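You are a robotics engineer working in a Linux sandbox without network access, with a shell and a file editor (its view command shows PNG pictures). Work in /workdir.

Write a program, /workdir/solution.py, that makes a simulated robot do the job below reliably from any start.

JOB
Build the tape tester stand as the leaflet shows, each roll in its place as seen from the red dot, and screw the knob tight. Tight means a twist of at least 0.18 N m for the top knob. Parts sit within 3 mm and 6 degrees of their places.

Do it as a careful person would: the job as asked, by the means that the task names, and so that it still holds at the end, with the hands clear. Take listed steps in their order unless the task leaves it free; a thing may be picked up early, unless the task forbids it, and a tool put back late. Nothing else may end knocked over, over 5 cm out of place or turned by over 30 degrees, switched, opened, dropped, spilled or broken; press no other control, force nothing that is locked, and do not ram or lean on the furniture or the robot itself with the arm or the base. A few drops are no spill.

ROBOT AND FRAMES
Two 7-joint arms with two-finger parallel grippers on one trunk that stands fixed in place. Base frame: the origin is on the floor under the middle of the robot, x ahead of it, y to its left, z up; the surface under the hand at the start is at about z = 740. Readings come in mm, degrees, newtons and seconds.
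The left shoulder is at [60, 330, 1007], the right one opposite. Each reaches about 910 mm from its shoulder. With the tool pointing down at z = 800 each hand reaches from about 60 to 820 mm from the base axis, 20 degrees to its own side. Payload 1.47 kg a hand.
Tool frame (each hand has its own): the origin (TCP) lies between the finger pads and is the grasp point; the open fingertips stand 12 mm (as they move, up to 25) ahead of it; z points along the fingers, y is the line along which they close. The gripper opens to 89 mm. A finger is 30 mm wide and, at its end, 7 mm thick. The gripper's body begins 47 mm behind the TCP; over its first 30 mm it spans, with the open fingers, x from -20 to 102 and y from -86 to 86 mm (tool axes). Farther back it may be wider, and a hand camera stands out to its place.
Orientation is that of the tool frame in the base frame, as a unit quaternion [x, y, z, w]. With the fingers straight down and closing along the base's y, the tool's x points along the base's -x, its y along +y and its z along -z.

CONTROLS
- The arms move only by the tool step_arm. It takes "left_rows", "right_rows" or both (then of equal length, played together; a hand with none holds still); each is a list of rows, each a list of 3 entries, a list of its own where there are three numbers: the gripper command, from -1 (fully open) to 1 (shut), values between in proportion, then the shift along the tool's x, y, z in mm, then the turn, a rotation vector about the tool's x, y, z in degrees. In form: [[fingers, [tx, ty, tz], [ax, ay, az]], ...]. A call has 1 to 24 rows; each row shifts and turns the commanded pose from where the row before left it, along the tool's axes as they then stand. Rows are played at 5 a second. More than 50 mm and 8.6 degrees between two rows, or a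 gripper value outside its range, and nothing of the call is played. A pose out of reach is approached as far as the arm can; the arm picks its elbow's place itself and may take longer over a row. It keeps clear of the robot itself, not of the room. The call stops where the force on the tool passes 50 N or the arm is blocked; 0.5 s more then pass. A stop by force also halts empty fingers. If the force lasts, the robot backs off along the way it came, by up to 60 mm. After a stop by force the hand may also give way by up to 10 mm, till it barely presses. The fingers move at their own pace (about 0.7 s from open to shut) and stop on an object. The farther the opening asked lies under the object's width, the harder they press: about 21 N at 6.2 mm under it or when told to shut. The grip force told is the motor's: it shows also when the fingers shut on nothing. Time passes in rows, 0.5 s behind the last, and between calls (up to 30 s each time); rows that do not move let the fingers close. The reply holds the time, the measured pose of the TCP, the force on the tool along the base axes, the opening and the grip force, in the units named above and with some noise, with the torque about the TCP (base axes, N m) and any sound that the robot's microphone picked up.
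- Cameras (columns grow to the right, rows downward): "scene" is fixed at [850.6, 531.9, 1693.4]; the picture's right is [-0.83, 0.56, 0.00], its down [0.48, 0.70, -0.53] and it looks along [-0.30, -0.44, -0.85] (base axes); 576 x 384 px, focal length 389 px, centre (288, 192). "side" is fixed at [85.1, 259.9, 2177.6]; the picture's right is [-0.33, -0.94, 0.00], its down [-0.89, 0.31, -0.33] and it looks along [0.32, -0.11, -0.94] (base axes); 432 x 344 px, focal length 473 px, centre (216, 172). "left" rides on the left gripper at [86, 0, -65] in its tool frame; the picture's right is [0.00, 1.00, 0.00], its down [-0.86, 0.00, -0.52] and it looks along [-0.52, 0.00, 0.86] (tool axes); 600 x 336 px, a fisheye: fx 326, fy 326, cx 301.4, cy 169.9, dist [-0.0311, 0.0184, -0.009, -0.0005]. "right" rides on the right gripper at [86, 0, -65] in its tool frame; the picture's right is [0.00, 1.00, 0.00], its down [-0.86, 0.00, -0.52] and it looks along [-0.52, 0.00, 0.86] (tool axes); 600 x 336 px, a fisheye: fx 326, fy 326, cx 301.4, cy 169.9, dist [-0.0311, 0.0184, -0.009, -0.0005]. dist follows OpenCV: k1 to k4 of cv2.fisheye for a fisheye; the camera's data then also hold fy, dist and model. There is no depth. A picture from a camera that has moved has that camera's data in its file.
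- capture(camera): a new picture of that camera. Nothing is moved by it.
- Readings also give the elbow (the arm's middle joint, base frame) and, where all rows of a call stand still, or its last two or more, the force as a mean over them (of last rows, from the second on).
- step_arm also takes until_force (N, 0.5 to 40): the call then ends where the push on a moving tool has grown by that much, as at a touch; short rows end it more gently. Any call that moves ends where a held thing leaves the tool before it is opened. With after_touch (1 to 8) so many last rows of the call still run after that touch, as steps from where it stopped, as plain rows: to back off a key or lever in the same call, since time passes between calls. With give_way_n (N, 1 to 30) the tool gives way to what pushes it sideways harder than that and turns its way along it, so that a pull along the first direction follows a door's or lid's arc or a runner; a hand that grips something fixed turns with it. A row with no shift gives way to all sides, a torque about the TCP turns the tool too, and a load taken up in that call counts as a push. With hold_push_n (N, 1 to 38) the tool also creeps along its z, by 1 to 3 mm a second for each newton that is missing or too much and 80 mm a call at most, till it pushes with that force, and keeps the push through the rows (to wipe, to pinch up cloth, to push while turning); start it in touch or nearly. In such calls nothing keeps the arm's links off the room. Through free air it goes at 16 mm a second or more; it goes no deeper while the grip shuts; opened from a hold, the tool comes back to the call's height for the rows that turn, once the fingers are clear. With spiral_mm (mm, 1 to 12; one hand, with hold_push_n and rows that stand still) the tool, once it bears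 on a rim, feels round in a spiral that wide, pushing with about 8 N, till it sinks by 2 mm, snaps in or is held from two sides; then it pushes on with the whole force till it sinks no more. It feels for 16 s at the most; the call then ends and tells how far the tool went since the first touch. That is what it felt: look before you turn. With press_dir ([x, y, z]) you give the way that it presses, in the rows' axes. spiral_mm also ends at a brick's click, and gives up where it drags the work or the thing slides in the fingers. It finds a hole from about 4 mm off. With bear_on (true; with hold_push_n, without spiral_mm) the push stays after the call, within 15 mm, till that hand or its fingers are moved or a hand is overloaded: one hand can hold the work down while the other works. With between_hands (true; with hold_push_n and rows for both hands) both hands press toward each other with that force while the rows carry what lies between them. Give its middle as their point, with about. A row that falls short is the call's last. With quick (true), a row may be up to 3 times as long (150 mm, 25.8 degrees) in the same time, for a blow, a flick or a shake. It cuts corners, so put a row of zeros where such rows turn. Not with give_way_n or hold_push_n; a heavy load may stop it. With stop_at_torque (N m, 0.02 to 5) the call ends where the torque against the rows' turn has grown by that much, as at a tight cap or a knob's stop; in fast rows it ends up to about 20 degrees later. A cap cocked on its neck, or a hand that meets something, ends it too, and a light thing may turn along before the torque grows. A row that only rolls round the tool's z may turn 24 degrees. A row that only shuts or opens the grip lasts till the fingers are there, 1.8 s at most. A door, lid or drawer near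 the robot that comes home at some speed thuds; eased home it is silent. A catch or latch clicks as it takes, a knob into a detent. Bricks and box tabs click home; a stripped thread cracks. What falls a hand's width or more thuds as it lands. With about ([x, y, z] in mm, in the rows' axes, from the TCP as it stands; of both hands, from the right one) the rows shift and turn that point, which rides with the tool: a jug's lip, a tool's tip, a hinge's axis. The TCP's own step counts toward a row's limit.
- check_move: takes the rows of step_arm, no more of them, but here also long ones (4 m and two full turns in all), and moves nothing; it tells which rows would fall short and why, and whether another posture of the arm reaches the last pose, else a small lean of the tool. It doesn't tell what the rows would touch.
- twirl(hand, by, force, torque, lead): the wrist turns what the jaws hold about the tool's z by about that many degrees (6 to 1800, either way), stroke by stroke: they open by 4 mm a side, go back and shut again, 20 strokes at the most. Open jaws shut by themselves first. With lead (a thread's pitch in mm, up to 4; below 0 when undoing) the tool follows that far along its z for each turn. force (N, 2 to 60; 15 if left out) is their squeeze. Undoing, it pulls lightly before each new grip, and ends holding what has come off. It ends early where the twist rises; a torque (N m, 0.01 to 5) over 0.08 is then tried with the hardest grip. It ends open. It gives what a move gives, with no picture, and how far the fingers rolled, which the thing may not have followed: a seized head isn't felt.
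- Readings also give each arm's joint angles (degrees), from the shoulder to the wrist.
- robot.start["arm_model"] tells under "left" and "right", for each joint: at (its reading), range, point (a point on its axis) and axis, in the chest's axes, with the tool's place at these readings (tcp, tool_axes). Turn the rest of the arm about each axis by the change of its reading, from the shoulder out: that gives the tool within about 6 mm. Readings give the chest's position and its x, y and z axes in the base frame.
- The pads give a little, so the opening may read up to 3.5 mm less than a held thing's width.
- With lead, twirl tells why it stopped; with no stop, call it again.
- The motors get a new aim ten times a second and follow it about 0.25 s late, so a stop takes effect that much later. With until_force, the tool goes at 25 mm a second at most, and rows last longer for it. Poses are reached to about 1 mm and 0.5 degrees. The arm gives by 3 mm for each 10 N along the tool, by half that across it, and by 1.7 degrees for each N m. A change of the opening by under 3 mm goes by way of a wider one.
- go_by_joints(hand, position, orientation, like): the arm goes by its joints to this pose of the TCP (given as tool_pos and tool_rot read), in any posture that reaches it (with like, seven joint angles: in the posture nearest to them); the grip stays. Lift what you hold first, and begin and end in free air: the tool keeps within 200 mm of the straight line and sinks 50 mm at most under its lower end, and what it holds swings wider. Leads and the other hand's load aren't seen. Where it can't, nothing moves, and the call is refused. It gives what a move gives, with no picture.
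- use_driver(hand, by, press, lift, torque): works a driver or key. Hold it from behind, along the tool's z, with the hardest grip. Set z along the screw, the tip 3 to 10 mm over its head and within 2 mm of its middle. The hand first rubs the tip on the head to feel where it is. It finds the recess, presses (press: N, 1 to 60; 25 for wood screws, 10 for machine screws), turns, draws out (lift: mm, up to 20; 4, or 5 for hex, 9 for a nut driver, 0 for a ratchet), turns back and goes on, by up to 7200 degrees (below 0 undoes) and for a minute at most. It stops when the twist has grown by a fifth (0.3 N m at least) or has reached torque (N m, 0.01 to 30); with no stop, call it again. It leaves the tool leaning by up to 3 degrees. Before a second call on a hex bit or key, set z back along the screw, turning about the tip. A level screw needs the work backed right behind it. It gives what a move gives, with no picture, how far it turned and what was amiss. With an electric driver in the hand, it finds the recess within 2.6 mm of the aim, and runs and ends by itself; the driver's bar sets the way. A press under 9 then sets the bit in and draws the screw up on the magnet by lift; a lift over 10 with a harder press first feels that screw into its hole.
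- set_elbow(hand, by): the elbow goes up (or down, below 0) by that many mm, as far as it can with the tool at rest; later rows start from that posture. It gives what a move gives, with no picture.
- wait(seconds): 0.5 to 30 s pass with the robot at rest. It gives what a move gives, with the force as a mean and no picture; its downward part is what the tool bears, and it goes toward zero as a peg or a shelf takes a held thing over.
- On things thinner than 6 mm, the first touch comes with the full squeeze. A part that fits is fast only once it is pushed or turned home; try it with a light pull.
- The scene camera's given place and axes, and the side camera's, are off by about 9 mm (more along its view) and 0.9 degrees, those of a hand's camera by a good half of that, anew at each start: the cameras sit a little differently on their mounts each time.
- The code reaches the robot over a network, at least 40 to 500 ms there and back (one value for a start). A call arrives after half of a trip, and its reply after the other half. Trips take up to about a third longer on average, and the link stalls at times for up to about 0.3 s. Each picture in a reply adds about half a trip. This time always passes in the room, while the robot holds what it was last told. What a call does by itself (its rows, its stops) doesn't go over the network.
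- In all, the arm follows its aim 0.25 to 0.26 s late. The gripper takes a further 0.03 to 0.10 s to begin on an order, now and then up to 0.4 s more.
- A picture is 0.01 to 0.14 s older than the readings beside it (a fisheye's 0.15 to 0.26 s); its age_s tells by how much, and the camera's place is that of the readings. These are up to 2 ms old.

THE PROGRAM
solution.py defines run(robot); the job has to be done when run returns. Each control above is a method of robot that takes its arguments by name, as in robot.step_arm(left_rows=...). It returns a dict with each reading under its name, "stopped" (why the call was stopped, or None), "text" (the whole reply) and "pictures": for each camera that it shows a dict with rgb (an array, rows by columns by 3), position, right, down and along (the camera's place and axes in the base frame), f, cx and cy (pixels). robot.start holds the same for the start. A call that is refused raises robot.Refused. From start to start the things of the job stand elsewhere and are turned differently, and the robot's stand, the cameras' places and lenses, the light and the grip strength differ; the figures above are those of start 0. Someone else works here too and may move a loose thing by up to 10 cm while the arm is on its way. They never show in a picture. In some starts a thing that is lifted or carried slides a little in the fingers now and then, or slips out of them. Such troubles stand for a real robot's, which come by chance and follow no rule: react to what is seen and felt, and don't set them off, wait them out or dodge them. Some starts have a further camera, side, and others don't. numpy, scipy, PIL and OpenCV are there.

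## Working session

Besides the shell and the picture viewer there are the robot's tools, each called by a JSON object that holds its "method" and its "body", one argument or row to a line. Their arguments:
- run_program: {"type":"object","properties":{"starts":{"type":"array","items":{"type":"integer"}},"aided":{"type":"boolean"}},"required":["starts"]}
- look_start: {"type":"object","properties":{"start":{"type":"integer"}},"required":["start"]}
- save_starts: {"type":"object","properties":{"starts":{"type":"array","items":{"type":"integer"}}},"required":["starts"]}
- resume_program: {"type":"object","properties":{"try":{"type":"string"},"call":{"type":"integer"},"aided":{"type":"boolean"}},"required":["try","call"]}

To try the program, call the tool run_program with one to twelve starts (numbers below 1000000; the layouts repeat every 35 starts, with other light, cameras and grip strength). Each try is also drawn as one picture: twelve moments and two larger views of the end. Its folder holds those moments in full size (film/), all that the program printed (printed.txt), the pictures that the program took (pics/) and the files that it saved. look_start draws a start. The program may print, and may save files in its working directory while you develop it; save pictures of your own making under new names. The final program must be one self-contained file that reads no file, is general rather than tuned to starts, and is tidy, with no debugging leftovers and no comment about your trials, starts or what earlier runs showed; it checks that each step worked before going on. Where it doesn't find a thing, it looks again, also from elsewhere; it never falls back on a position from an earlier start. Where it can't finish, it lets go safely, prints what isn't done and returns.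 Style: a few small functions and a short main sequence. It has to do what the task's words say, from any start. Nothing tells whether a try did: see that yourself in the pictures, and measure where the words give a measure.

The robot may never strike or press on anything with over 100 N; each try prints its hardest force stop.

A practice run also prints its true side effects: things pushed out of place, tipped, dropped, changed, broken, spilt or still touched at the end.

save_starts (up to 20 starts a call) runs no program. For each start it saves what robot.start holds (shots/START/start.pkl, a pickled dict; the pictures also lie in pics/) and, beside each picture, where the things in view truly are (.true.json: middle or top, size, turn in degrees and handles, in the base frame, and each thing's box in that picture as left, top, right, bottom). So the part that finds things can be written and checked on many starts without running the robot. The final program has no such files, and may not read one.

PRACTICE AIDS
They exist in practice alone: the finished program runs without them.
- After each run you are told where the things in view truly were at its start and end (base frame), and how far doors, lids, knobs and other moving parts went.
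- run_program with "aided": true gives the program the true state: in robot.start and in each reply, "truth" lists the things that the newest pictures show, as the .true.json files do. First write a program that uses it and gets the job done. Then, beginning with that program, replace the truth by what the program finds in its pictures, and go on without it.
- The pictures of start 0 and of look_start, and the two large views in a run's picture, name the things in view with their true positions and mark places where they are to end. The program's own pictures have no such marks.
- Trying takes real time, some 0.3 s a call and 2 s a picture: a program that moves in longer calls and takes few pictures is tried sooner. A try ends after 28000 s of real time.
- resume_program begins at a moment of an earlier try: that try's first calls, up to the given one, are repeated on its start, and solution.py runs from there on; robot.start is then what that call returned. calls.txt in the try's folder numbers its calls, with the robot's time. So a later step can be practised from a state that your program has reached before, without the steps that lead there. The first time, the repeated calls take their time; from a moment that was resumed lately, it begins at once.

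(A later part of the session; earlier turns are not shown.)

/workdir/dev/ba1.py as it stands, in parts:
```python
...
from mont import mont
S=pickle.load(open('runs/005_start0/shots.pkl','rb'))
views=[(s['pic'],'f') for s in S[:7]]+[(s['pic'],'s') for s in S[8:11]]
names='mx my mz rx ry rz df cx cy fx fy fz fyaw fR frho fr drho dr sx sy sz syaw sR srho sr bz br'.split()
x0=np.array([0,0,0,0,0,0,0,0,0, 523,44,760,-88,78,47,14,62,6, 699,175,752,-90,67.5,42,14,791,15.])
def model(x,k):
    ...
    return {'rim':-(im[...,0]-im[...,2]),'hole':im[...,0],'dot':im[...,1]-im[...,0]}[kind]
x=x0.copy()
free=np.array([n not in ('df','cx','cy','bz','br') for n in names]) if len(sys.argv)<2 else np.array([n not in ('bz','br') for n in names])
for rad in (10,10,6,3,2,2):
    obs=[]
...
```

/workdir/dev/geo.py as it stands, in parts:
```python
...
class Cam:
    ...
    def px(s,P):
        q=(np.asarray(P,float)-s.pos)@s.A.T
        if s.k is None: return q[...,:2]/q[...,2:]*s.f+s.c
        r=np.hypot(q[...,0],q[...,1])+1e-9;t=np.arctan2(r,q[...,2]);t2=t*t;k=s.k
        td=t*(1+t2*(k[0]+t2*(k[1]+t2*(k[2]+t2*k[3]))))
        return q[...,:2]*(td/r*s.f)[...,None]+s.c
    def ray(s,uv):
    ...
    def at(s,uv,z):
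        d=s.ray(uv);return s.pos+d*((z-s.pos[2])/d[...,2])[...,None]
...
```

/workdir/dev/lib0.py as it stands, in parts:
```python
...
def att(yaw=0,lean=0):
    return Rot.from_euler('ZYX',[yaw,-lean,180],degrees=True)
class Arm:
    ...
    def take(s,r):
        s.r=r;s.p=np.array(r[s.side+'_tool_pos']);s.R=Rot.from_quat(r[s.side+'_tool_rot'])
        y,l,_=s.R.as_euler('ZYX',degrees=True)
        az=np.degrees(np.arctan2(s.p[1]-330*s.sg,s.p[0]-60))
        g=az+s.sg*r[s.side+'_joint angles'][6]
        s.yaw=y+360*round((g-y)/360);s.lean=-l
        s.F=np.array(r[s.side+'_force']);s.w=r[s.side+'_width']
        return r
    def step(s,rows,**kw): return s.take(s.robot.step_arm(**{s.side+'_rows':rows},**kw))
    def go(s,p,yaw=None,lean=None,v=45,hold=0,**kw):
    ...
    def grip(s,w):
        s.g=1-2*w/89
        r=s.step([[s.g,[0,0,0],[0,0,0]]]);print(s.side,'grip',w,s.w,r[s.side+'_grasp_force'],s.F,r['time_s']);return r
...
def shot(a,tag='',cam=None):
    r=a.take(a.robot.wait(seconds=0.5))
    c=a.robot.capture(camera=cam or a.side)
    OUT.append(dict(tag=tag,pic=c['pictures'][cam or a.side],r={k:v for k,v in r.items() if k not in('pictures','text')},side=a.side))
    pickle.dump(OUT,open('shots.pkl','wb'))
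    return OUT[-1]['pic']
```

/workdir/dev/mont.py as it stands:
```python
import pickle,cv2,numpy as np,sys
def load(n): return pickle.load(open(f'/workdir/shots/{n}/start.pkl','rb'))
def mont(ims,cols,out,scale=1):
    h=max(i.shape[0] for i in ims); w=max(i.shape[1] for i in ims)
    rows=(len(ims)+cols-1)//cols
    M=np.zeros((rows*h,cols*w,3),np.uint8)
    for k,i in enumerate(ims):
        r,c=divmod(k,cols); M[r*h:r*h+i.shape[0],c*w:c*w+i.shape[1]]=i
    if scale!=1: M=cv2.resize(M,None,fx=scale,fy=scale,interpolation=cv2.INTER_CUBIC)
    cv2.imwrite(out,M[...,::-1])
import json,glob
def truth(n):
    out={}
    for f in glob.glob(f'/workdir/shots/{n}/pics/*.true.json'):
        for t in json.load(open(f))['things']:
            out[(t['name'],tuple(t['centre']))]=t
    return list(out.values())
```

View /workdir/view/a.png

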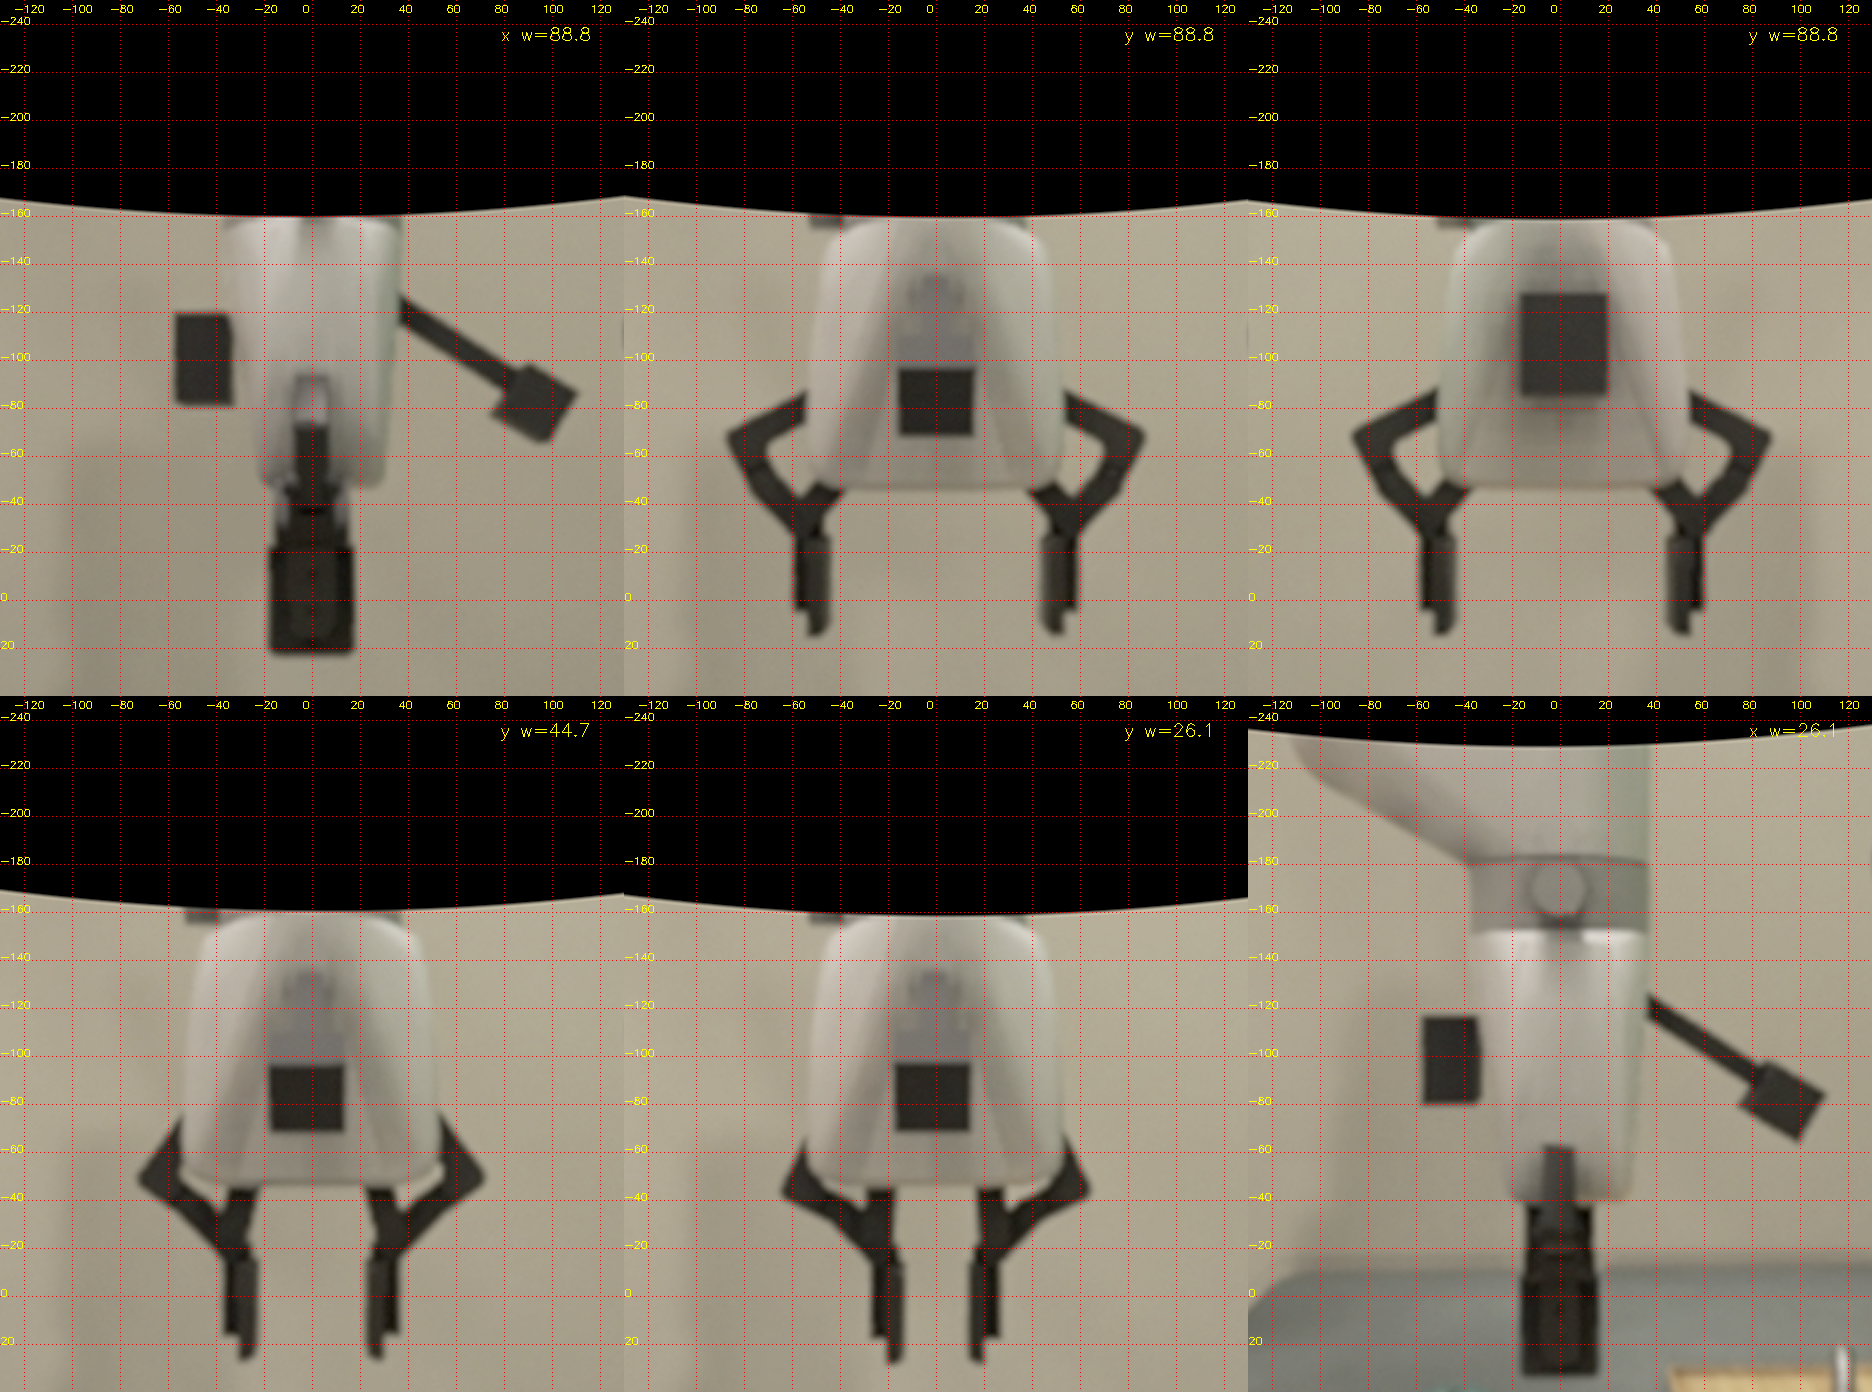

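```bash
cd /workdir; cat >> dev/lib0.py <<'E'
def gj(a,p,yaw,lean):
    az=np.degrees(np.arctan2(p[1]-330*a.sg,p[0]-60))
    like=[-a.sg*az,0,0,110,0,70,a.sg*(yaw-az)]
    r=a.take(a.robot.go_by_joints(hand=a.side,position=list(map(float,p)),orientation=att(yaw,lean).as_quat().tolist(),like=like))
def tcp(pt,yaw,lean,ahead):
    return np.array(pt,float)-att(yaw,lean).apply([0,0,ahead])
def dz(a,d,n=1,**kw):
    p=a.p;r=a.step([[a.g,a.R.inv().apply([0,0,d/n]).tolist(),[0,0,0]]]*n,**kw)
    print('  dz',d,kw,'moved',a.p-p,'at',a.p,'F',a.F,r['stopped'],'w',a.w,[l for l in r['text'].split('\n') if not l.startswith(('left_','right_','chest','time','left j','right j'))])
    return r
def pick(a,xy,ztip,yaw,lean,w,ahead,tag):
    a.go([*a.p[:2],950]);g=tcp([*xy,ztip],yaw,lean,ahead)
    a.go([*g[:2],950],yaw,lean);a.go(g+[0,0,70]);shot(a,tag+' hover');a.grip(w+22);a.go(g+[0,0,20],yaw,lean);a.go(g,yaw,lean,until_force=5);a.grip(0)
    off=a.R.inv().apply(np.array([*xy,ztip])-a.p);off[1]=0;print('off',off)
    dz(a,60,2);shot(a,tag+' held');a.go([*a.p[:2],960]);return off
def bring(a,off,pt,yaw,lean,up,tag):
    g=np.array(pt)-att(yaw,lean).apply(off)
    a.go([*g[:2],960],yaw,lean);a.go(g+[0,0,up+20],yaw,lean);shot(a,tag+' over');a.go(g+[0,0,up],yaw,lean);print('  goal',g)
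E
cat > dev/explore4.py <<'E'
def run(robot):
    L=Arm(robot,'left');R=Arm(robot,'right')
    gj(L,[450,300,1050],-20,0);gj(R,[330,-330,1050],30,0)
    F=np.array([523.42,44.21])
    def hole(j,rho=51):
        a=np.radians(-133.56+90*j);return F+rho*np.array([np.cos(a),np.sin(a)])
    for j,(xy,z,yawp,yaw,e) in enumerate((((585,199),740,-60,-133,0),((403,185),740,-20,-43,1),((406,326),740,0,46,2),((390,82),740,100,120,3))):
        off=pick(L,xy,z+20,yawp,-14,26,25,'peg')
        bring(L,off,[*(hole(j)+[e,0]),760+20],yaw,-14,4,'peg')
        dz(L,-20,10,until_force=6);shot(L,'peg in')
        if j>0:
            d=L.R.inv().apply([0,0,-1]).tolist();p=L.p
            r=L.step([[L.g,[0,0,0],[0,0,0]]]*3,hold_push_n=10,spiral_mm=5,press_dir=d);print('  spiral',L.p-p,L.p,L.F,r['stopped'],r['time_s'],r['text'][-300:])
            dz(L,-10,5,until_force=6)
        L.grip(38);dz(L,40,2);shot(L,'peg done');L.go([*L.p[:2],960])
    L.go([350,330,1000],0,0)
    for j,(xy,z,yawp,yaw,e) in enumerate((((380,-57),740,-60,-110,0),((471,-166),740,-20,-43,2))):
        off=pick(R,xy,z+7,yawp,-14,43,23.5,'roll')
        bring(R,off,[*(hole(j)+[e,0]),790+7],yaw,-14,4,'roll')
        dz(R,-40,20,until_force=6);shot(R,'roll in')
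        R.grip(55);dz(R,50,2);shot(R,'roll done');R.go([*R.p[:2],960])
    R.go([330,-330,1050],30,0)
    off=pick(L,(699.15,175.27),768,-90.1,0,30,25,'shelf')
    L.go([*L.p[:2],990])
    g=np.array([*F,900+28])-att(-88.56,0).apply(off)
    L.go([*g[:2],990],-88.56,0);shot(L,'shelf over');L.go(g,-88.56,0);shot(L,'shelf over')
    dz(L,-72,24,until_force=6);shot(L,'shelf in')
E
cat dev/lib0.py dev/explore4.py > solution.py
```

```text
(no output)
```

{"method": "run_program", "body": {
  "starts": [0],
  "aided": true
}}

```text
start 0: the program ran to its end; ended at 237 s after 189 calls; force stops 0; side effects: stand base is still touched; picture: runs/007_start0/film.png
truly, at the start (base frame, mm): tester stand foot middle [523.0, 44.0, 817.0], turned -88.0 degrees; wooden peg middle [527.0, 314.0, 763.0], turned -164.0 degrees; red tester roll middle [756.0, -23.0, 750.0], turned 89.0 degrees; wooden peg middle [644.0, 390.0, 763.0], turned -135.0 degrees; yellow tester roll middle [704.0, -351.0, 750.0], turned 175.0 degrees; wooden peg middle [406.0, 326.0, 759.0], turned 48.0 degrees; green tester roll middle [471.0, -166.0, 750.0], turned -62.0 degrees; wooden peg middle [585.0, 199.0, 759.0], turned -97.0 degrees; blue tester roll middle [696.0, -124.0, 754.0], turned 29.0 degrees; round shelf middle [699.0, 175.0, 765.0], turned -90.0 degrees; wooden peg middle [390.0, 82.0, 759.0], turned 165.0 degrees; pink tester roll middle [380.0, -57.0, 750.0], turned -41.0 degrees; wooden peg middle [403.0, 185.0, 759.0], turned -131.0 degrees; orange tester roll middle [721.0, -262.0, 754.0], turned -111.0 degrees; wooden peg middle [676.0, -20.0, 759.0], turned 32.0 degrees; teal tester roll middle [390.0, -228.0, 750.0], turned 129.0 degrees
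truly, at the end (base frame, mm): tester stand foot middle [524.0, 46.0, 817.0], turned -89.0 degrees; wooden peg middle [527.0, 314.0, 763.0], turned -164.0 degrees; red tester roll middle [756.0, -23.0, 750.0], turned 89.0 degrees; wooden peg middle [644.0, 390.0, 763.0], turned -135.0 degrees; yellow tester roll middle [704.0, -351.0, 750.0], turned 175.0 degrees; wooden peg middle [560.0, 83.0, 773.0], turned 93.0 degrees; green tester roll middle [563.0, 6.0, 793.0], turned -92.0 degrees; wooden peg middle [489.0, 9.0, 773.0], turned -167.0 degrees; blue tester roll middle [696.0, -124.0, 754.0], turned 29.0 degrees; round shelf middle [647.0, 159.0, 765.0], turned -89.0 degrees; wooden peg middle [484.0, 84.0, 777.0], turned 179.0 degrees; pink tester roll middle [488.0, 8.0, 774.0], turned -92.0 degrees; wooden peg middle [561.0, 11.0, 773.0], turned -154.0 degrees; orange tester roll middle [721.0, -262.0, 754.0], turned -111.0 degrees; wooden peg middle [676.0, -20.0, 759.0], turned 32.0 degrees; teal tester roll middle [390.0, -228.0, 750.0], turned 129.0 degrees
4 0.  0.1] 205.0
  dz 50 {} moved [ 0.2 -1.6 48.9] at [567.6   2.1 870.5] F [-0.3  0.  -1. ] None w 54.8 []
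right go [567.4   2.8 960. ] -42.9 -14.0 err [0.6 0.1 1.5] [-0.31 -0.09  0.05] None 208.6 F [-0.3 -0.6 -0.5] w 54.8 [4.2, 35.5, 35.2, 75.4, -6.1, 77.3, 79.0]
right go [ 330. -330. 1050.] 30 0 err [-1.3  1.1  1.3] [ 0.02  0.36 -0.09] None 211.9 F [ 0.1  0.7 -0.8] w 54.8 [-15.3, -42.6, 10.8, 138.1, 7.1, 84.2, -38.0]
left go [352.6 330.7 950. ] -0.1 0.1 err [-0.1  0.3  1.7] [-0.11  0.   -0.  ] None 212.9 F [-0.6  0.2  0.2] w 37.5 [12.5, -35.9, -11.2, 150.8, -7.4, 64.8, 6.5]
left go [699.15 175.27 950.  ] -90.1 0 err [ 2.15 -0.57 -1.4 ] [-0.24 -0.08 -0.06] None 215.9 F [ 1.2 -0.4  0.5] w 37.5 [17.2, 41.1, -6.2, 61.5, 4.2, 77.4, -78.6]
left go [699.15 175.27 863.  ] -90.2 0.1 err [-1.75 -0.07 -0.8 ] [0.24 0.32 0.  ] None 216.9 F [ 0.3 -0.2  1.3] w 37.5 [18.8, 43.3, -7.8, 72.2, 5.8, 65.2, -79.5]
left grip 52 51.8 0.0 [-0.7  0.6  0.5] 219.1
left go [699.15 175.27 813.  ] -90.1 0 err [0.05 0.73 1.8 ] [ 0.    0.16 -0.06] None 220.1 F [-0.1 -0.2  0.6] w 51.8 [18.4, 46.5, -7.1, 74.7, 5.9, 59.2, -79.7]
left go [699.15 175.27 793.  ] -90.1 0 err [ 0.15 -0.27 -0.3 ] [ 0.    0.16 -0.06] None 221.6 F [0.3 0.1 0.8] w 51.8 [18.3, 48.3, -6.8, 75.2, 5.9, 56.8, -79.6]
left grip 0 0.0 15.2 [-0.6  0.7  0.6] 222.8
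off [-0.2  0.  24.7]
  dz 60 {} moved [-0.5  0.4 61. ] at [698.7 175.4 853.7] F [-0.2 -0.7 -0.1] None w 0.0 []
left go [699.5 175.5 960. ] -90.1 0.4 err [-0.6  0.8 -2.9] [ 0.08  0.16 -0.08] None 226.2 F [ 0.2  0.  -1.6] w 0.0 [16.9, 40.5, -6.0, 61.1, 4.3, 78.6, -78.6]
left go [698.9 176.3 990. ] -90.2 0.2 err [-0.2 -1.8  2.9] [-0.08 -0.16  0.08] None 227.1 F [-0.7  0.2  0.7] w 0.0 [16.6, 41.3, -5.7, 53.9, 4.1, 84.8, -78.2]
left go [523.43  44.01 990.  ] -88.6 0 err [ 0.47 -1.11 -3.3 ] [-0.24  0.08  0.02] None 228.7 F [-0.1  0.1 -0.4] w 0.0 [32.4, 13.8, -0.7, 96.4, 0.0, 69.7, -56.7]
left go [523.43  44.01 952.7 ] -88.6 0 err [ 0.47  0.09 -0.7 ] [-0.   -0.    0.02] None 231.4 F [-0.1 -0.4  0. ] w 0.0 [35.7, 15.0, -4.5, 100.5, 1.2, 64.5, -57.8]
  dz -72 {'until_force': 6} moved [  0.2   1.8 -33. ] at [523.6  45.2 919.2] F [ 0.9 -1.   0.9] stopped in row 15 (left hand): the force on the tool changed by as much as was asked; the commanded pose now lies on the row's line, as far along as the tool got w 0.0 ["stopped in row 15 (left hand): the force on the tool changed by as much as was asked; the commanded pose now lies on the row's line, as far along as the tool got"]
```

```bash
cd /workdir; grep -v " go \[" runs/007_start0/printed.txt | sed -e 's/the force on the tool changed by as much as was asked; the commanded pose now lies on the row.s line, as far along as the tool got/TOUCH/g' | cut -c1-420; python3 - <<'E'
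import sys; sys.path.insert(0,'dev')
from mont import *
S=pickle.load(open('runs/007_start0/shots.pkl','rb'))
print([(i,s['tag']) for i,s in enumerate(S)])
mont([S[k]['pic']['rgb'] for k in (0,1,2,3,4,18,20,21,22,23,28,30)],3,'view/a.png',1.05)
E
```

```text
left grip 48 47.8 0.0 [-0.1 -0.2  0.3] 13.2
left grip 0 25.5 20.9 [ 0.7 -0.2  0. ] 16.6
off [ 1.14  0.   23.94]
  dz 60 {} moved [ 1.2 -1.2 58.9] at [588.3 193.6 842.4] F [ 0.8 -0.3  0.4] None w 25.5 []
  goal [485.08   3.82 803.5 ]
  dz -20 {'until_force': 6} moved [  1.3  -0.6 -10.1] at [485.4   3.6 797.3] F [-0.9 -0.5  1. ] stopped in row 9 (left hand): TOUCH w 25.5 ["stopped in row 9 (left hand): TOUCH"]
left grip 38 37.6 0.1 [-0.1  0.7  0.1] 33.5
  dz 40 {} moved [-0.3  0.1 39.3] at [485.1   3.6 836.6] F [ 0.9  0.9 -0.6] None w 37.6 []
left grip 48 47.7 0.1 [0.3 0.2 0. ] 46.2
left grip 0 25.9 20.7 [ 0.5 -0.5  0.3] 49.8
off [ 0.65  0.   24.03]
  dz 60 {} moved [-0.7  1.8 59.9] at [406.8 184.4 843.4] F [0.1 0.5 0.2] None w 25.9 []
  goal [565.17   5.53 803.47]
  dz -20 {'until_force': 6} moved [-1.1 -0.1 -3.4] at [564.8   5.2 805.6] F [ 0.8 -0.5 -0.4] stopped in row 5 (left hand): TOUCH w 25.9 ["stopped in row 5 (left hand): TOUCH"]
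  spiral [-1.   0.5 -8.5] [564.    5.6 797.4] [-0.2  0.1  1.2] stopped in row 3 (left hand): it sank and bears again, or is held from two sides; the commanded pose is now the measured one 64.7 190.0, -200.0]
the left tool went since the first touch: [-1.1, 0.6, -8.4]
chest position: [-0.1, -0.2, 1007.0]
chest axes: [[1.0, 0.0, 0.0], [0.0, 1.0, 0.0], [0.0, 0.0, 1.0]]
stopped in row 3 (left hand): it sank and bears again, or is held from two sides; the commanded pose is now the measured one
  dz -10 {'until_force': 6} moved [ 0.2 -0.1  0. ] at [564.2   5.5 797.4] F [ 0.5 -0.9  0.8] stopped in row 3 (left hand): TOUCH w 25.9 ["stopped in row 3 (left hand): TOUCH"]
left grip 38 37.9 0.1 [0.1 0.6 0.2] 67.7
  dz 40 {} moved [-0.7  0.7 39.7] at [563.6   6.2 835.8] F [ 0.4  0.3 -0.3] None w 37.9 []
left grip 48 48.0 0.1 [-0.2 -1.   0.3] 77.5
left grip 0 25.9 21.0 [-0.2 -0.1  0.6] 81.0
off [-0.31  0.   25.2 ]
  dz 60 {} moved [-1.4  1.8 58.1] at [410.9 327.6 842.5] F [-0.3  0.7 -1.4] None w 25.9 []
  goal [565.01  85.77 804.38]
  dz -20 {'until_force': 6} moved [ 0.4  0.  -2.1] at [565.9  85.5 808. ] F [0.1 0.1 0.1] stopped in row 4 (left hand): TOUCH w 25.9 ["stopped in row 4 (left hand): TOUCH"]
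  spiral [ -4.3   1.8 -10.1] [561.6  87.3 797.9] [-0.4 -0.5  0.5] stopped in row 3 (left hand): it sank and bears again, or is held from two sides; the commanded pose is now the measured one 98.3 70.0, -130.0]
the left tool went since the first touch: [-4.8, 2.2, -10.0]
chest position: [-0.1, -0.2, 1007.0]
chest axes: [[1.0, 0.0, 0.0], [0.0, 1.0, 0.0], [0.0, 0.0, 1.0]]
stopped in row 3 (left hand): it sank and bears again, or is held from two sides; the commanded pose is now the measured one
  dz -10 {'until_force': 6} moved [0.1 0.  0. ] at [561.7  87.3 797.9] F [-0.7  0.9  0.6] stopped in row 3 (left hand): TOUCH w 25.9 ["stopped in row 3 (left hand): TOUCH"]
left grip 38 37.5 0.0 [-0.8  0.8  1.2] 100.5
  dz 40 {} moved [-0.7  0.3 39.7] at [561.   87.6 837.6] F [-0.1 -0.5  0.6] None w 37.5 []
left grip 48 47.7 0.0 [-0.5  1.2  0.6] 110.3
left grip 0 26.1 21.3 [-0.3  0.   0.6] 113.9
off [-1.15  0.   26.07]
  dz 60 {} moved [-1.8  1.5 62.9] at [387.   90.9 847.9] F [ 0.3  0.5 -1.2] None w 26.1 []
  goal [485.75  85.78 805.02]
  dz -20 {'until_force': 6} moved [0.9 0.  0. ] at [487.7  85.  808.6] F [-0.9  0.2  0.1] stopped in row 3 (left hand): TOUCH w 26.1 ["stopped in row 3 (left hand): TOUCH"]
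  spiral [-0.8  7.  -1.8] [487.   91.7 806.8] [-4.7 -1.3 10. ] None 141.5 , -0.2, 138.4, 0.0, 83.2, -30.0]
right_elbow: [-95.8, -327.4, 1262.6]
left joints allow a turn about the tool's z of: [360.0, -50.0]
the left tool went since the first touch: [-1.2, 7.3, -1.7]
chest position: [-0.3, -0.2, 1007.0]
chest axes: [[1.0, 0.0, 0.0002], [0.0, 1.0, 0.0], [-0.0002, 0.0, 1.0]]
  dz -10 {'until_force': 6} moved [-0.7  0.3 -0.2] at [486.3  92.  806.6] F [-0.3 -1.2  2.5] stopped in row 3 (left hand): TOUCH w 25.6 ["stopped in row 3 (left hand): TOUCH"]
left grip 38 37.5 0.1 [ 0.2  0.1 -0.5] 143.8
  dz 40 {} moved [ 1.4  0.5 39.7] at [487.8  93.4 845.9] F [ 0.3 -0.6 -0.1] None w 37.5 []
right grip 65 64.8 0.0 [-0.3  0.1  0.5] 158.8
right grip 0 43.0 21.1 [-1.   0.3  0.4] 162.8
off [ 0.41  0.   22.87]
  dz 60 {} moved [ 0.6 -0.6 60.2] at [383.5 -61.8 829.5] F [-0.3  0.  -0.8] None w 43.0 []
  goal [486.52   2.43 819.29]
  dz -40 {'until_force': 6} moved [  0.8   0.1 -29.5] at [487.1   3.6 793.1] F [1.7 2.9 0.3] stopped in row 18 (right hand): TOUCH w 43.0 ["stopped in row 18 (right hand): TOUCH"]
right grip 55 55.3 0.1 [-0.6 -0.9  0.1] 178.1
  dz 50 {} moved [ 0.1 -1.  49.5] at [486.2   1.5 842.6] F [ 0.1 -0.5  0.4] None w 55.3 []
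right grip 65 65.1 0.1 [ 0.  -0.1 -0.2] 188.9
right grip 0 42.8 20.7 [ 0.2 -0.4 -0.2] 192.9
off [-0.67  0.   23.77]
  dz 60 {} moved [-2.7  0.3 60.8] at [ 474.3 -168.   830.7] F [ 0.1 -0.1 -0.7] None w 42.8 []
  goal [567.06   4.7  819.91]
  dz -40 {'until_force': 6} moved [-0.3 -0.7 -2.6] at [567.6   3.7 821.7] F [-0.6  0.   0.7] stopped in row 5 (right hand): TOUCH w 42.8 ["stopped in row 5 (right hand): TOUCH"]
right grip 55 54.8 0.1 [0.4 0.  0.1] 205.0
  dz 50 {} moved [ 0.2 -1.6 48.9] at [567.6   2.1 870.5] F [-0.3  0.  -1. ] None w 54.8 []
left grip 52 51.8 0.0 [-0.7  0.6  0.5] 219.1
left grip 0 0.0 15.2 [-0.6  0.7  0.6] 222.8
off [-0.2  0.  24.7]
  dz 60 {} moved [-0.5  0.4 61. ] at [698.7 175.4 853.7] F [-0.2 -0.7 -0.1] None w 0.0 []
  dz -72 {'until_force': 6} moved [  0.2   1.8 -33. ] at [523.6  45.2 919.2] F [ 0.9 -1.   0.9] stopped in row 15 (left hand): TOUCH w 0.0 ["stopped in row 15 (left hand): TOUCH"]
[(0, 'peg hover'), (1, 'peg held'), (2, 'peg over'), (3, 'peg in'), (4, 'peg done'), (5, 'peg hover'), (6, 'peg held'), (7, 'peg over'), (8, 'peg in'), (9, 'peg done'), (10, 'peg hover'), (11, 'peg held'), (12, 'peg over'), (13, 'peg in'), (14, 'peg done'), (15, 'peg hover'), (16, 'peg held'), (17, 'peg over'), (18, 'peg in'), (19, 'peg done'), (20, 'roll hover'), (21, 'roll held'), (22, 'roll over'), (23, 'roll in'), (24, 'roll done'), (25, 'roll hover'), (26, 'roll held'), (27, 'roll over'), (28, 'roll in'), (29, 'roll done'), (30, 'shelf hover'), (31, 'shelf held'), (32, 'shelf over'), (33, 'shelf over'), (34, 'shelf in')]
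```

View /workdir/view/a.png

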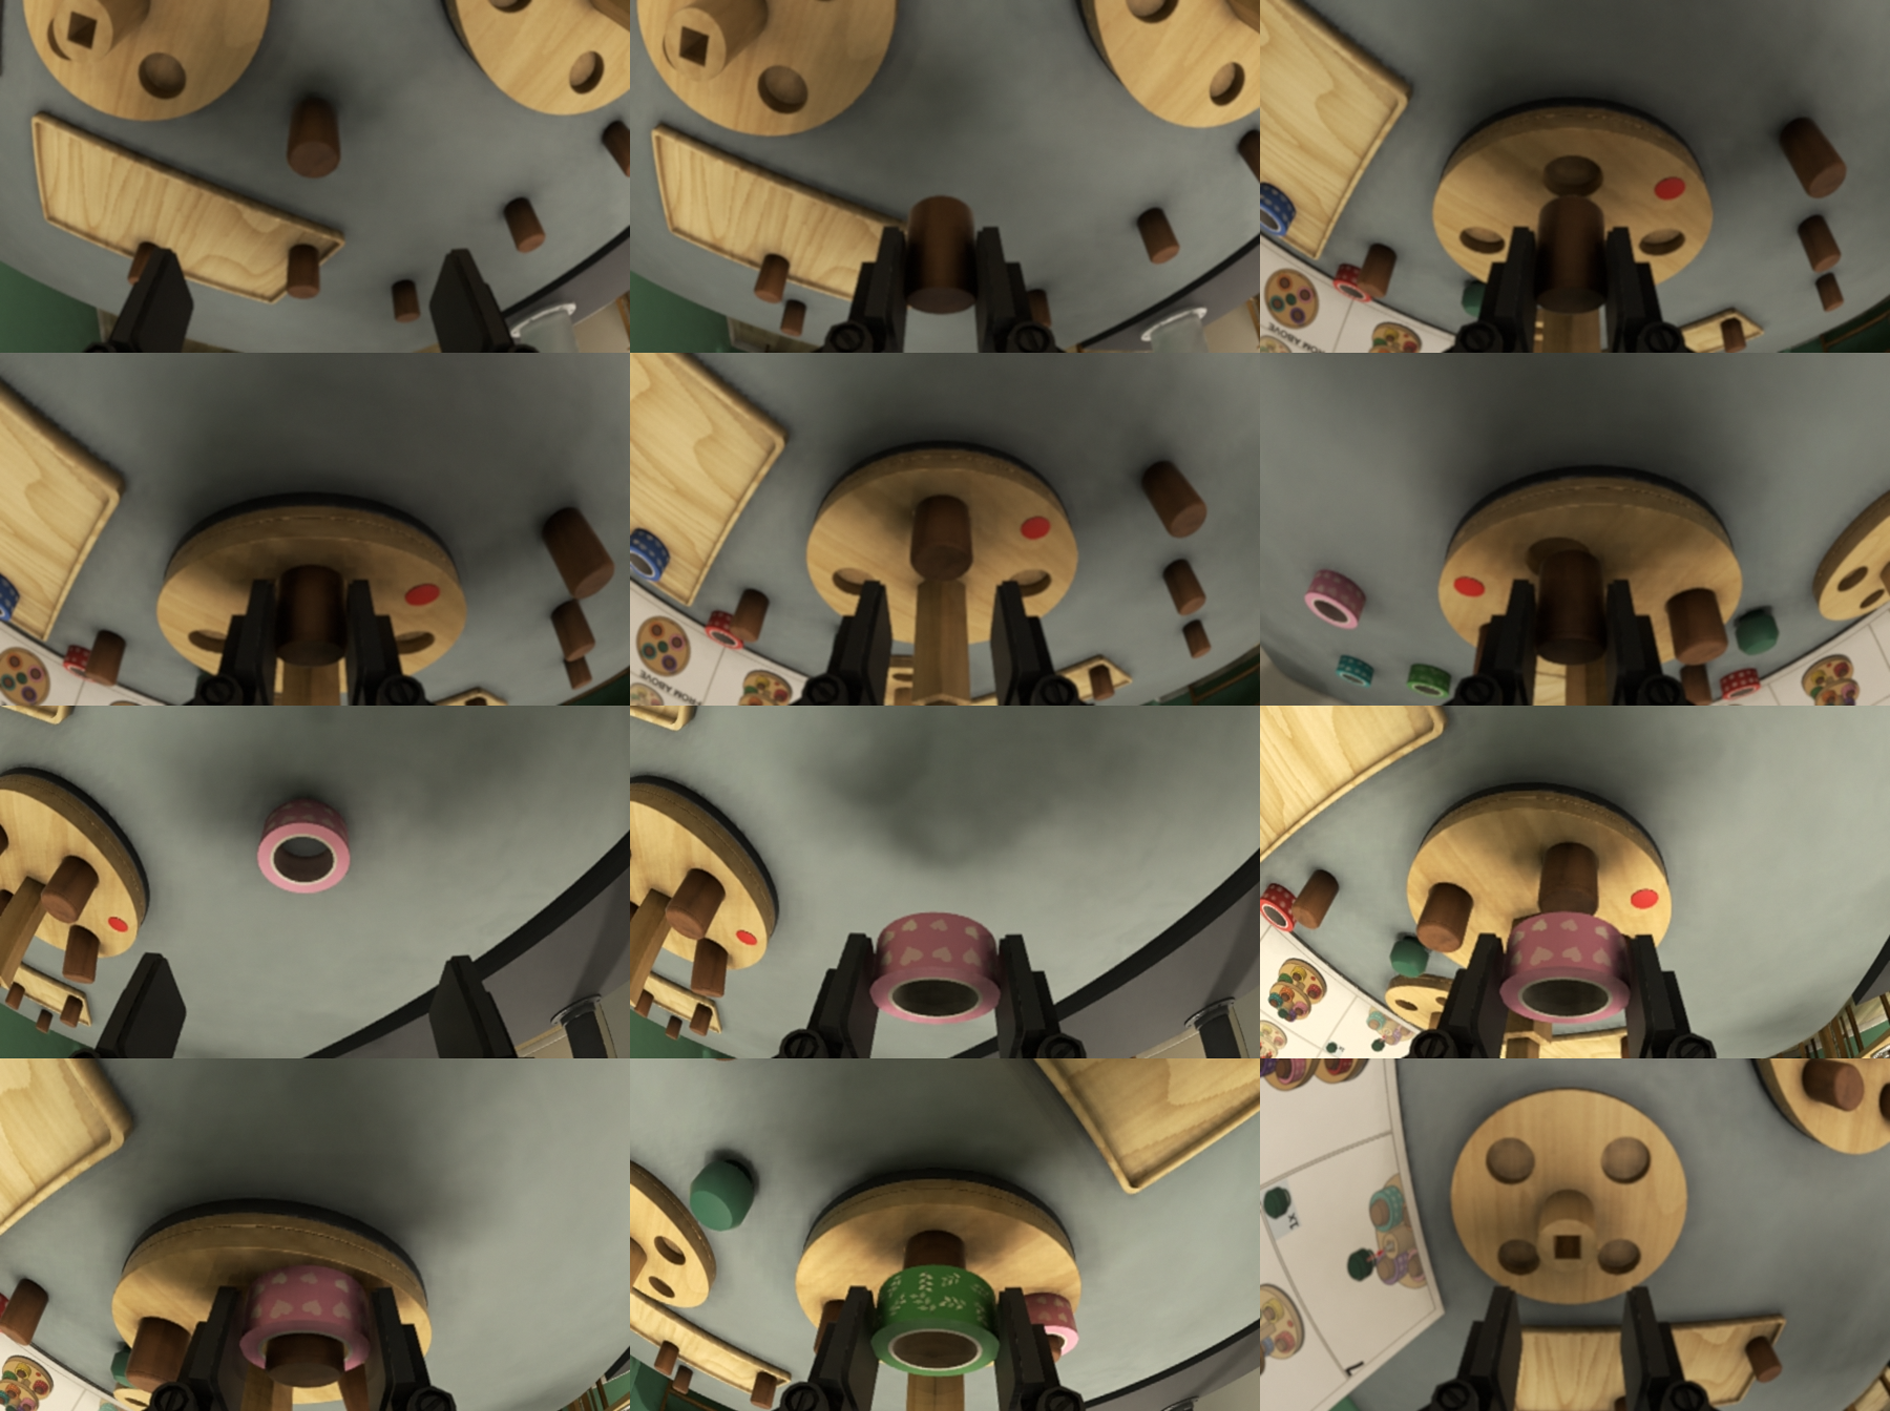

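```bash
cd /workdir
python3 - <<'E'
import sys; sys.path.insert(0,'dev')
from mont import *
S=pickle.load(open('runs/007_start0/shots.pkl','rb'))
import glob
fs=sorted(glob.glob('runs/007_start0/film/*'));print(fs)
mont([S[k]['pic']['rgb'] for k in (31,32)]+[cv2.imread(f)[...,::-1] for f in fs[-2:]],2,'view/a.png',1)
E
sed -i 's/523,44,760,/523,44,764,/' dev/ba1.py
python3 - <<'E'
import re
s=open('/workdir/dev/ba1.py').read()
s=s.replace("names=","S7=pickle.load(open('runs/007_start0/shots.pkl','rb'))\nviews+=[(S7[2]['pic'],'f'),(S7[4]['pic'],'f'),(S7[7]['pic'],'f'),(S7[30]['pic'],'s'),(S7[0]['pic'],'s'),(S7[1]['pic'],'s')]\nnames=",1)
s=s.replace("'bz','br')","'bz','br','fz')").replace("(10,10,6,3,2,2)","(6,6,4,3,2,2,2)").replace("x=x0.copy()","x=x0.copy();x[:6]=[1.2,-.5,-1,.35,.3,0];x[13:18]=[78,51,13.5,64,7];x[20]=754;x[23]=43.5")
open('/workdir/dev/ba2.py','w').write(s.replace('x005','x007'))
E
python3 dev/ba2.py | tail -19;  python3 dev/ba2.py free| tail -19
```

```text
['runs/007_start0/film/00_0s.png', 'runs/007_start0/film/01_18s.png', 'runs/007_start0/film/02_38s.png', 'runs/007_start0/film/03_49s.png', 'runs/007_start0/film/04_66s.png', 'runs/007_start0/film/05_82s.png', 'runs/007_start0/film/06_104s.png', 'runs/007_start0/film/07_124s.png', 'runs/007_start0/film/08_160s.png', 'runs/007_start0/film/09_178s.png', 'runs/007_start0/film/10_209s.png', 'runs/007_start0/film/11_237s.png']
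2 0.14445902883329398 3248
{'mx': 1.29, 'my': 0.39, 'mz': -2.26, 'rx': 0.34, 'ry': 0.39, 'rz': -0.09, 'df': 0.0, 'cx': 0.0, 'cy': 0.0, 'fx': 523.4, 'fy': 44.24, 'fz': 764.0, 'fyaw': -88.46, 'fR': 77.89, 'frho': 50.79, 'fr': 13.38, 'drho': 64.11, 'dr': 7.07, 'sx': 699.05, 'sy': 175.23, 'sz': 755.14, 'syaw': -90.02, 'sR': 68.82, 'srho': 43.75, 'sr': 13.38, 'bz': 791.0, 'br': 15.0}
{'mx': 0.05, 'my': 0.05, 'mz': 0.04, 'rx': 0.01, 'ry': 0.01, 'rz': 0.01, 'fx': 0.01, 'fy': 0.01, 'fyaw': 0.02, 'fR': 0.02, 'frho': 0.02, 'fr': 0.01, 'drho': 0.06, 'dr': 0.04, 'sx': 0.01, 'sy': 0.01, 'sz': 0.04, 'syaw': 0.02, 'sR': 0.02, 'srho': 0.02, 'sr': 0.01}
f [ 0.01 -0.14  0.06] 0.08802098702986269
f [-0.03 -0.1  -0.07] 0.07629105822691926
f [-0.03 -0.06  0.23] 0.10181870172420006
f [0.02 0.17 0.1 ] 0.09486779765226408
f [ 0.1  -0.03  0.15] 0.09353846018162343
f [-0.15  0.02 -0.07] 0.09356044879140192
f [ 0.22  0.12 -0.03] 0.09535605720216242
s [ 0.03  0.05 -0.02] 0.07003451459041074
s [-0.18 -0.06 -0.09] 0.09549090333572235
s [0.12 0.18 0.23] 0.09128479322831672
f [ 0.05  0.11 -0.11] 0.18913659294687196
f [ 0.07  0.09 -0.37] 0.14181646026289332
f [ 0.13  0.19 -0.02] 0.14538720614757716
s [ 0.03 -0.04 -0.01] 0.0788949331588376
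s [ 0.03  0.13 -0.18] 0.085437962629967
s [-0.05  0.14 -0.16] 0.08272039084790267
2 0.13932251357173067 3244
{'mx': 1.37, 'my': 0.42, 'mz': -2.73, 'rx': 0.68, 'ry': 0.17, 'rz': -0.07, 'df': 0.22, 'cx': -1.13, 'cy': -1.83, 'fx': 523.4, 'fy': 44.24, 'fz': 764.0, 'fyaw': -88.51, 'fR': 77.86, 'frho': 50.77, 'fr': 13.38, 'drho': 64.12, 'dr': 7.06, 'sx': 699.05, 'sy': 175.22, 'sz': 755.13, 'syaw': -90.06, 'sR': 68.84, 'srho': 43.76, 'sr': 13.38, 'bz': 791.0, 'br': 15.0}
{'mx': 0.05, 'my': 0.06, 'mz': 0.16, 'rx': 0.07, 'ry': 0.11, 'rz': 0.02, 'df': 0.07, 'cx': 0.62, 'cy': 0.38, 'fx': 0.01, 'fy': 0.01, 'fyaw': 0.02, 'fR': 0.02, 'frho': 0.02, 'fr': 0.01, 'drho': 0.06, 'dr': 0.04, 'sx': 0.01, 'sy': 0.01, 'sz': 0.04, 'syaw': 0.02, 'sR': 0.02, 'srho': 0.02, 'sr': 0.01}
f [ 0.01 -0.11  0.05] 0.09125585365278938
f [-0.04 -0.08 -0.09] 0.08282704435842836
f [-0.05 -0.06  0.22] 0.10389530008737363
f [0.01 0.15 0.08] 0.09278972526026158
f [ 0.11 -0.04  0.14] 0.09503579844643151
f [-0.14  0.05 -0.14] 0.0950717946952356
f [0.19 0.05 0.08] 0.09466293022346942
s [ 0.02  0.03 -0.02] 0.07522372727791607
s [-0.18 -0.06 -0.1 ] 0.10015179511162087
s [0.12 0.19 0.23] 0.09041759843919583
f [ 0.03  0.07 -0.09] 0.20380011383137725
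f [ 0.06  0.06 -0.35] 0.14091855222937993
f [0.16 0.17 0.01] 0.16036343539281223
s [ 0.02 -0.05 -0.03] 0.08489304494705138
s [ 0.04  0.11 -0.14] 0.1094815601574572
s [-0.04  0.09 -0.08] 0.10179930605602948
```

View /workdir/view/a.png

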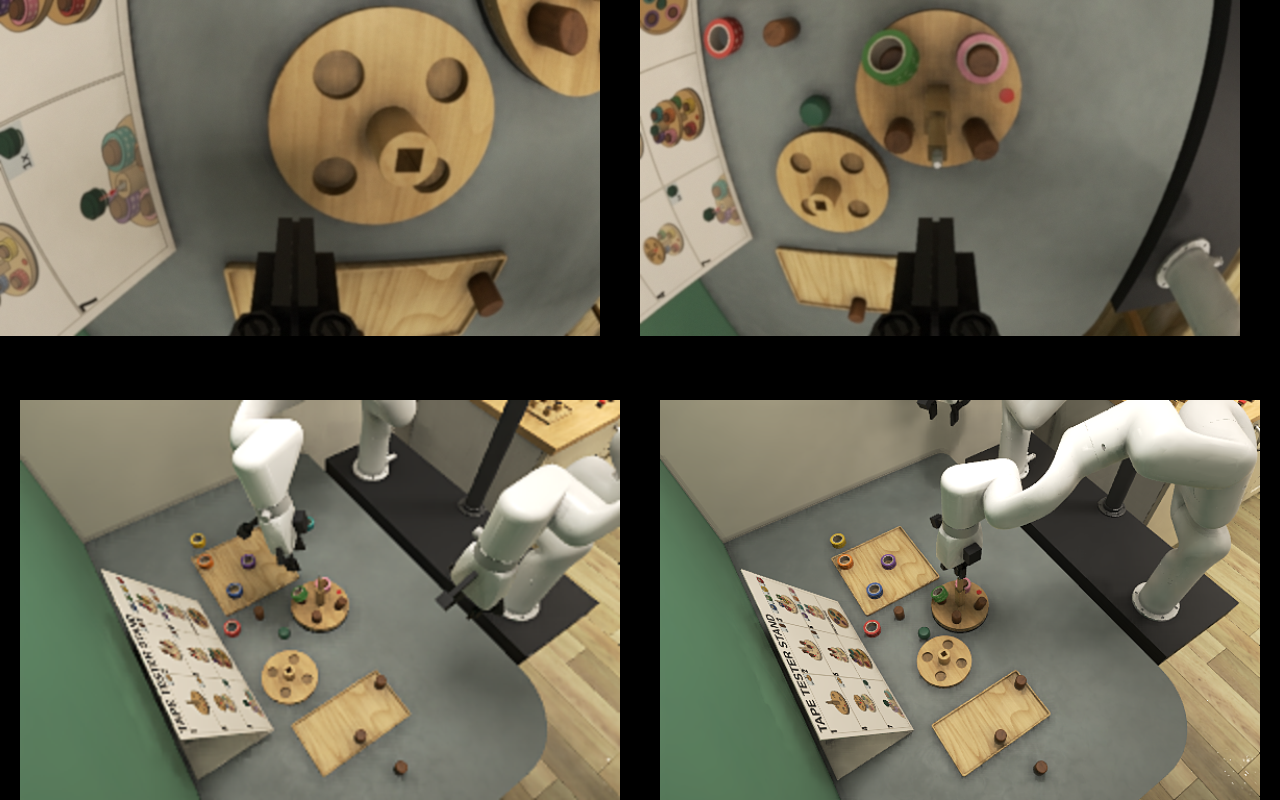

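```bash
cd /workdir; cat > dev/meas.py <<'E'
import sys; sys.path.insert(0,'dev')
from mont import *
from geo import *
S5=pickle.load(open('runs/005_start0/shots.pkl','rb'));S7=pickle.load(open('runs/007_start0/shots.pkl','rb'))
m=np.load('dev/x007.npy')[:9]
def ortho(pic,c,u,v,half,sc,step,m=m):
    a,b=np.meshgrid(np.arange(-half,half,1/sc),np.arange(-half,half,1/sc))
    uv=Cam(pic,m).px(np.array(c)+a[...,None]*u+b[...,None]*v).astype('f4')
    im=cv2.remap(pic['rgb'],uv[...,0],uv[...,1],cv2.INTER_CUBIC);im=(255*(im/255.)**.7).astype('u1')
    for t in range(-half,half,step):
        X=int((t+half)*sc);im[::5,X]=im[X,::5]=(255,0,0);cv2.putText(im,str(t),(X,12),0,.4,(255,255,0));cv2.putText(im,str(t),(0,X),0,.4,(255,255,0))
    return im
def face(pic,c,half=30,sc=7,step=10,m=m):
    d=np.array(c)-Cam(pic,m).pos;d/=np.linalg.norm(d);u=np.cross(d,[0,0,1]);u/=np.linalg.norm(u);print('elev',np.degrees(np.arcsin(-d[2])))
    return ortho(pic,c,u,np.cross(d,u),half,sc,step,m)
def tri(obs):
    A=[];b=[]
    for pic,uv in obs:
        c=Cam(pic,m);d=c.ray(uv);M=np.eye(3)-np.outer(d,d);A.append(M);b.append(M@c.pos)
    return np.linalg.lstsq(np.vstack(A),np.concatenate(b),rcond=None)[0]
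if __name__=='__main__':
    k=tri([(S5[7]['pic'],(171,146)),(S5[10]['pic'],(245,281)),(S5[1]['pic'],(161,127)),(S5[5]['pic'],(220,48))]);print(k)
    X,Y=np.array([1.,0,0]),np.array([0,1.,0])
    ims=[face(S5[7]['pic'],k),face(S7[18]['pic'],k),face(S5[10]['pic'],k),face(S5[5]['pic'],k)]
    ims+=[ortho(S5[7]['pic'],[756,-23,760],Y,X,30,7,5),ortho(S5[5]['pic'],[471,-166,760],Y,X,30,7,5),ortho(S7[31]['pic'],[647,159,791],Y,X,30,7,5),ortho(S5[10]['pic'],[699,175.2,791],Y,X,30,7,5)]
    ims+=[face(S7[4]['pic'],[640,-70,745]),ortho(S7[20]['pic'],[380,-57,760],Y,X,30,7,5,np.zeros(6)),face(S5[7]['pic'],[523.4,44.2,880]),face(S5[8]['pic'],[585,199,759])]
    mont(ims,4,'view/a.png')
    # leaflet / walls from the fixed cameras
    s=load(0);sc,sd=Cam(s['pictures']['scene']),Cam(s['pictures']['side'])
    m=np.zeros(6)
    for n,a,b in (('TL',(463,978),(363,135)),('TR',(234,488),(767,18)),('BL',(730,951),(443,381)),('BR',(512,580),(797,273)),('corner',(186,410),(1040,48))):
        print(n,tri([(s['pictures']['scene'],(np.array(a)-1)/3),(s['pictures']['side'],(np.array(b)-1)/3)]),sc.at((np.array(a)-1)/3,740))
    print(sc.at(np.array([(512,1095),(760,172),(520,1150),(1515,960)])/3,740))
E
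python3 dev/meas.py
```

```text
[650.16  66.42 754.16]
elev 55.951622159302964
elev 22.461130897741945
elev 38.95059471211823
elev 72.52098572245231
elev 31.265931233867605
elev 57.47138133034404
elev 46.25249862321726
TL [ 862.49  305.04 1210.55] [990.62 169.45 740.  ]
TR [ 826.23   25.87 1275.74] [ 985.52 -409.43  740.  ]
BL [788.89 270.71 797.07] [804.35 270.14 740.  ]
BR [ 786.48 -140.61  777.43] [ 799.2  -150.57  740.  ]
corner [ 735.21  -22.98 1372.75] [ 994.57 -539.34  740.  ]
[[ 994.75  271.05  740.  ]
 [ 292.27 -521.19  740.  ]
 [1005.89  308.72  740.  ]
 [ 287.72  629.49  740.  ]]
```

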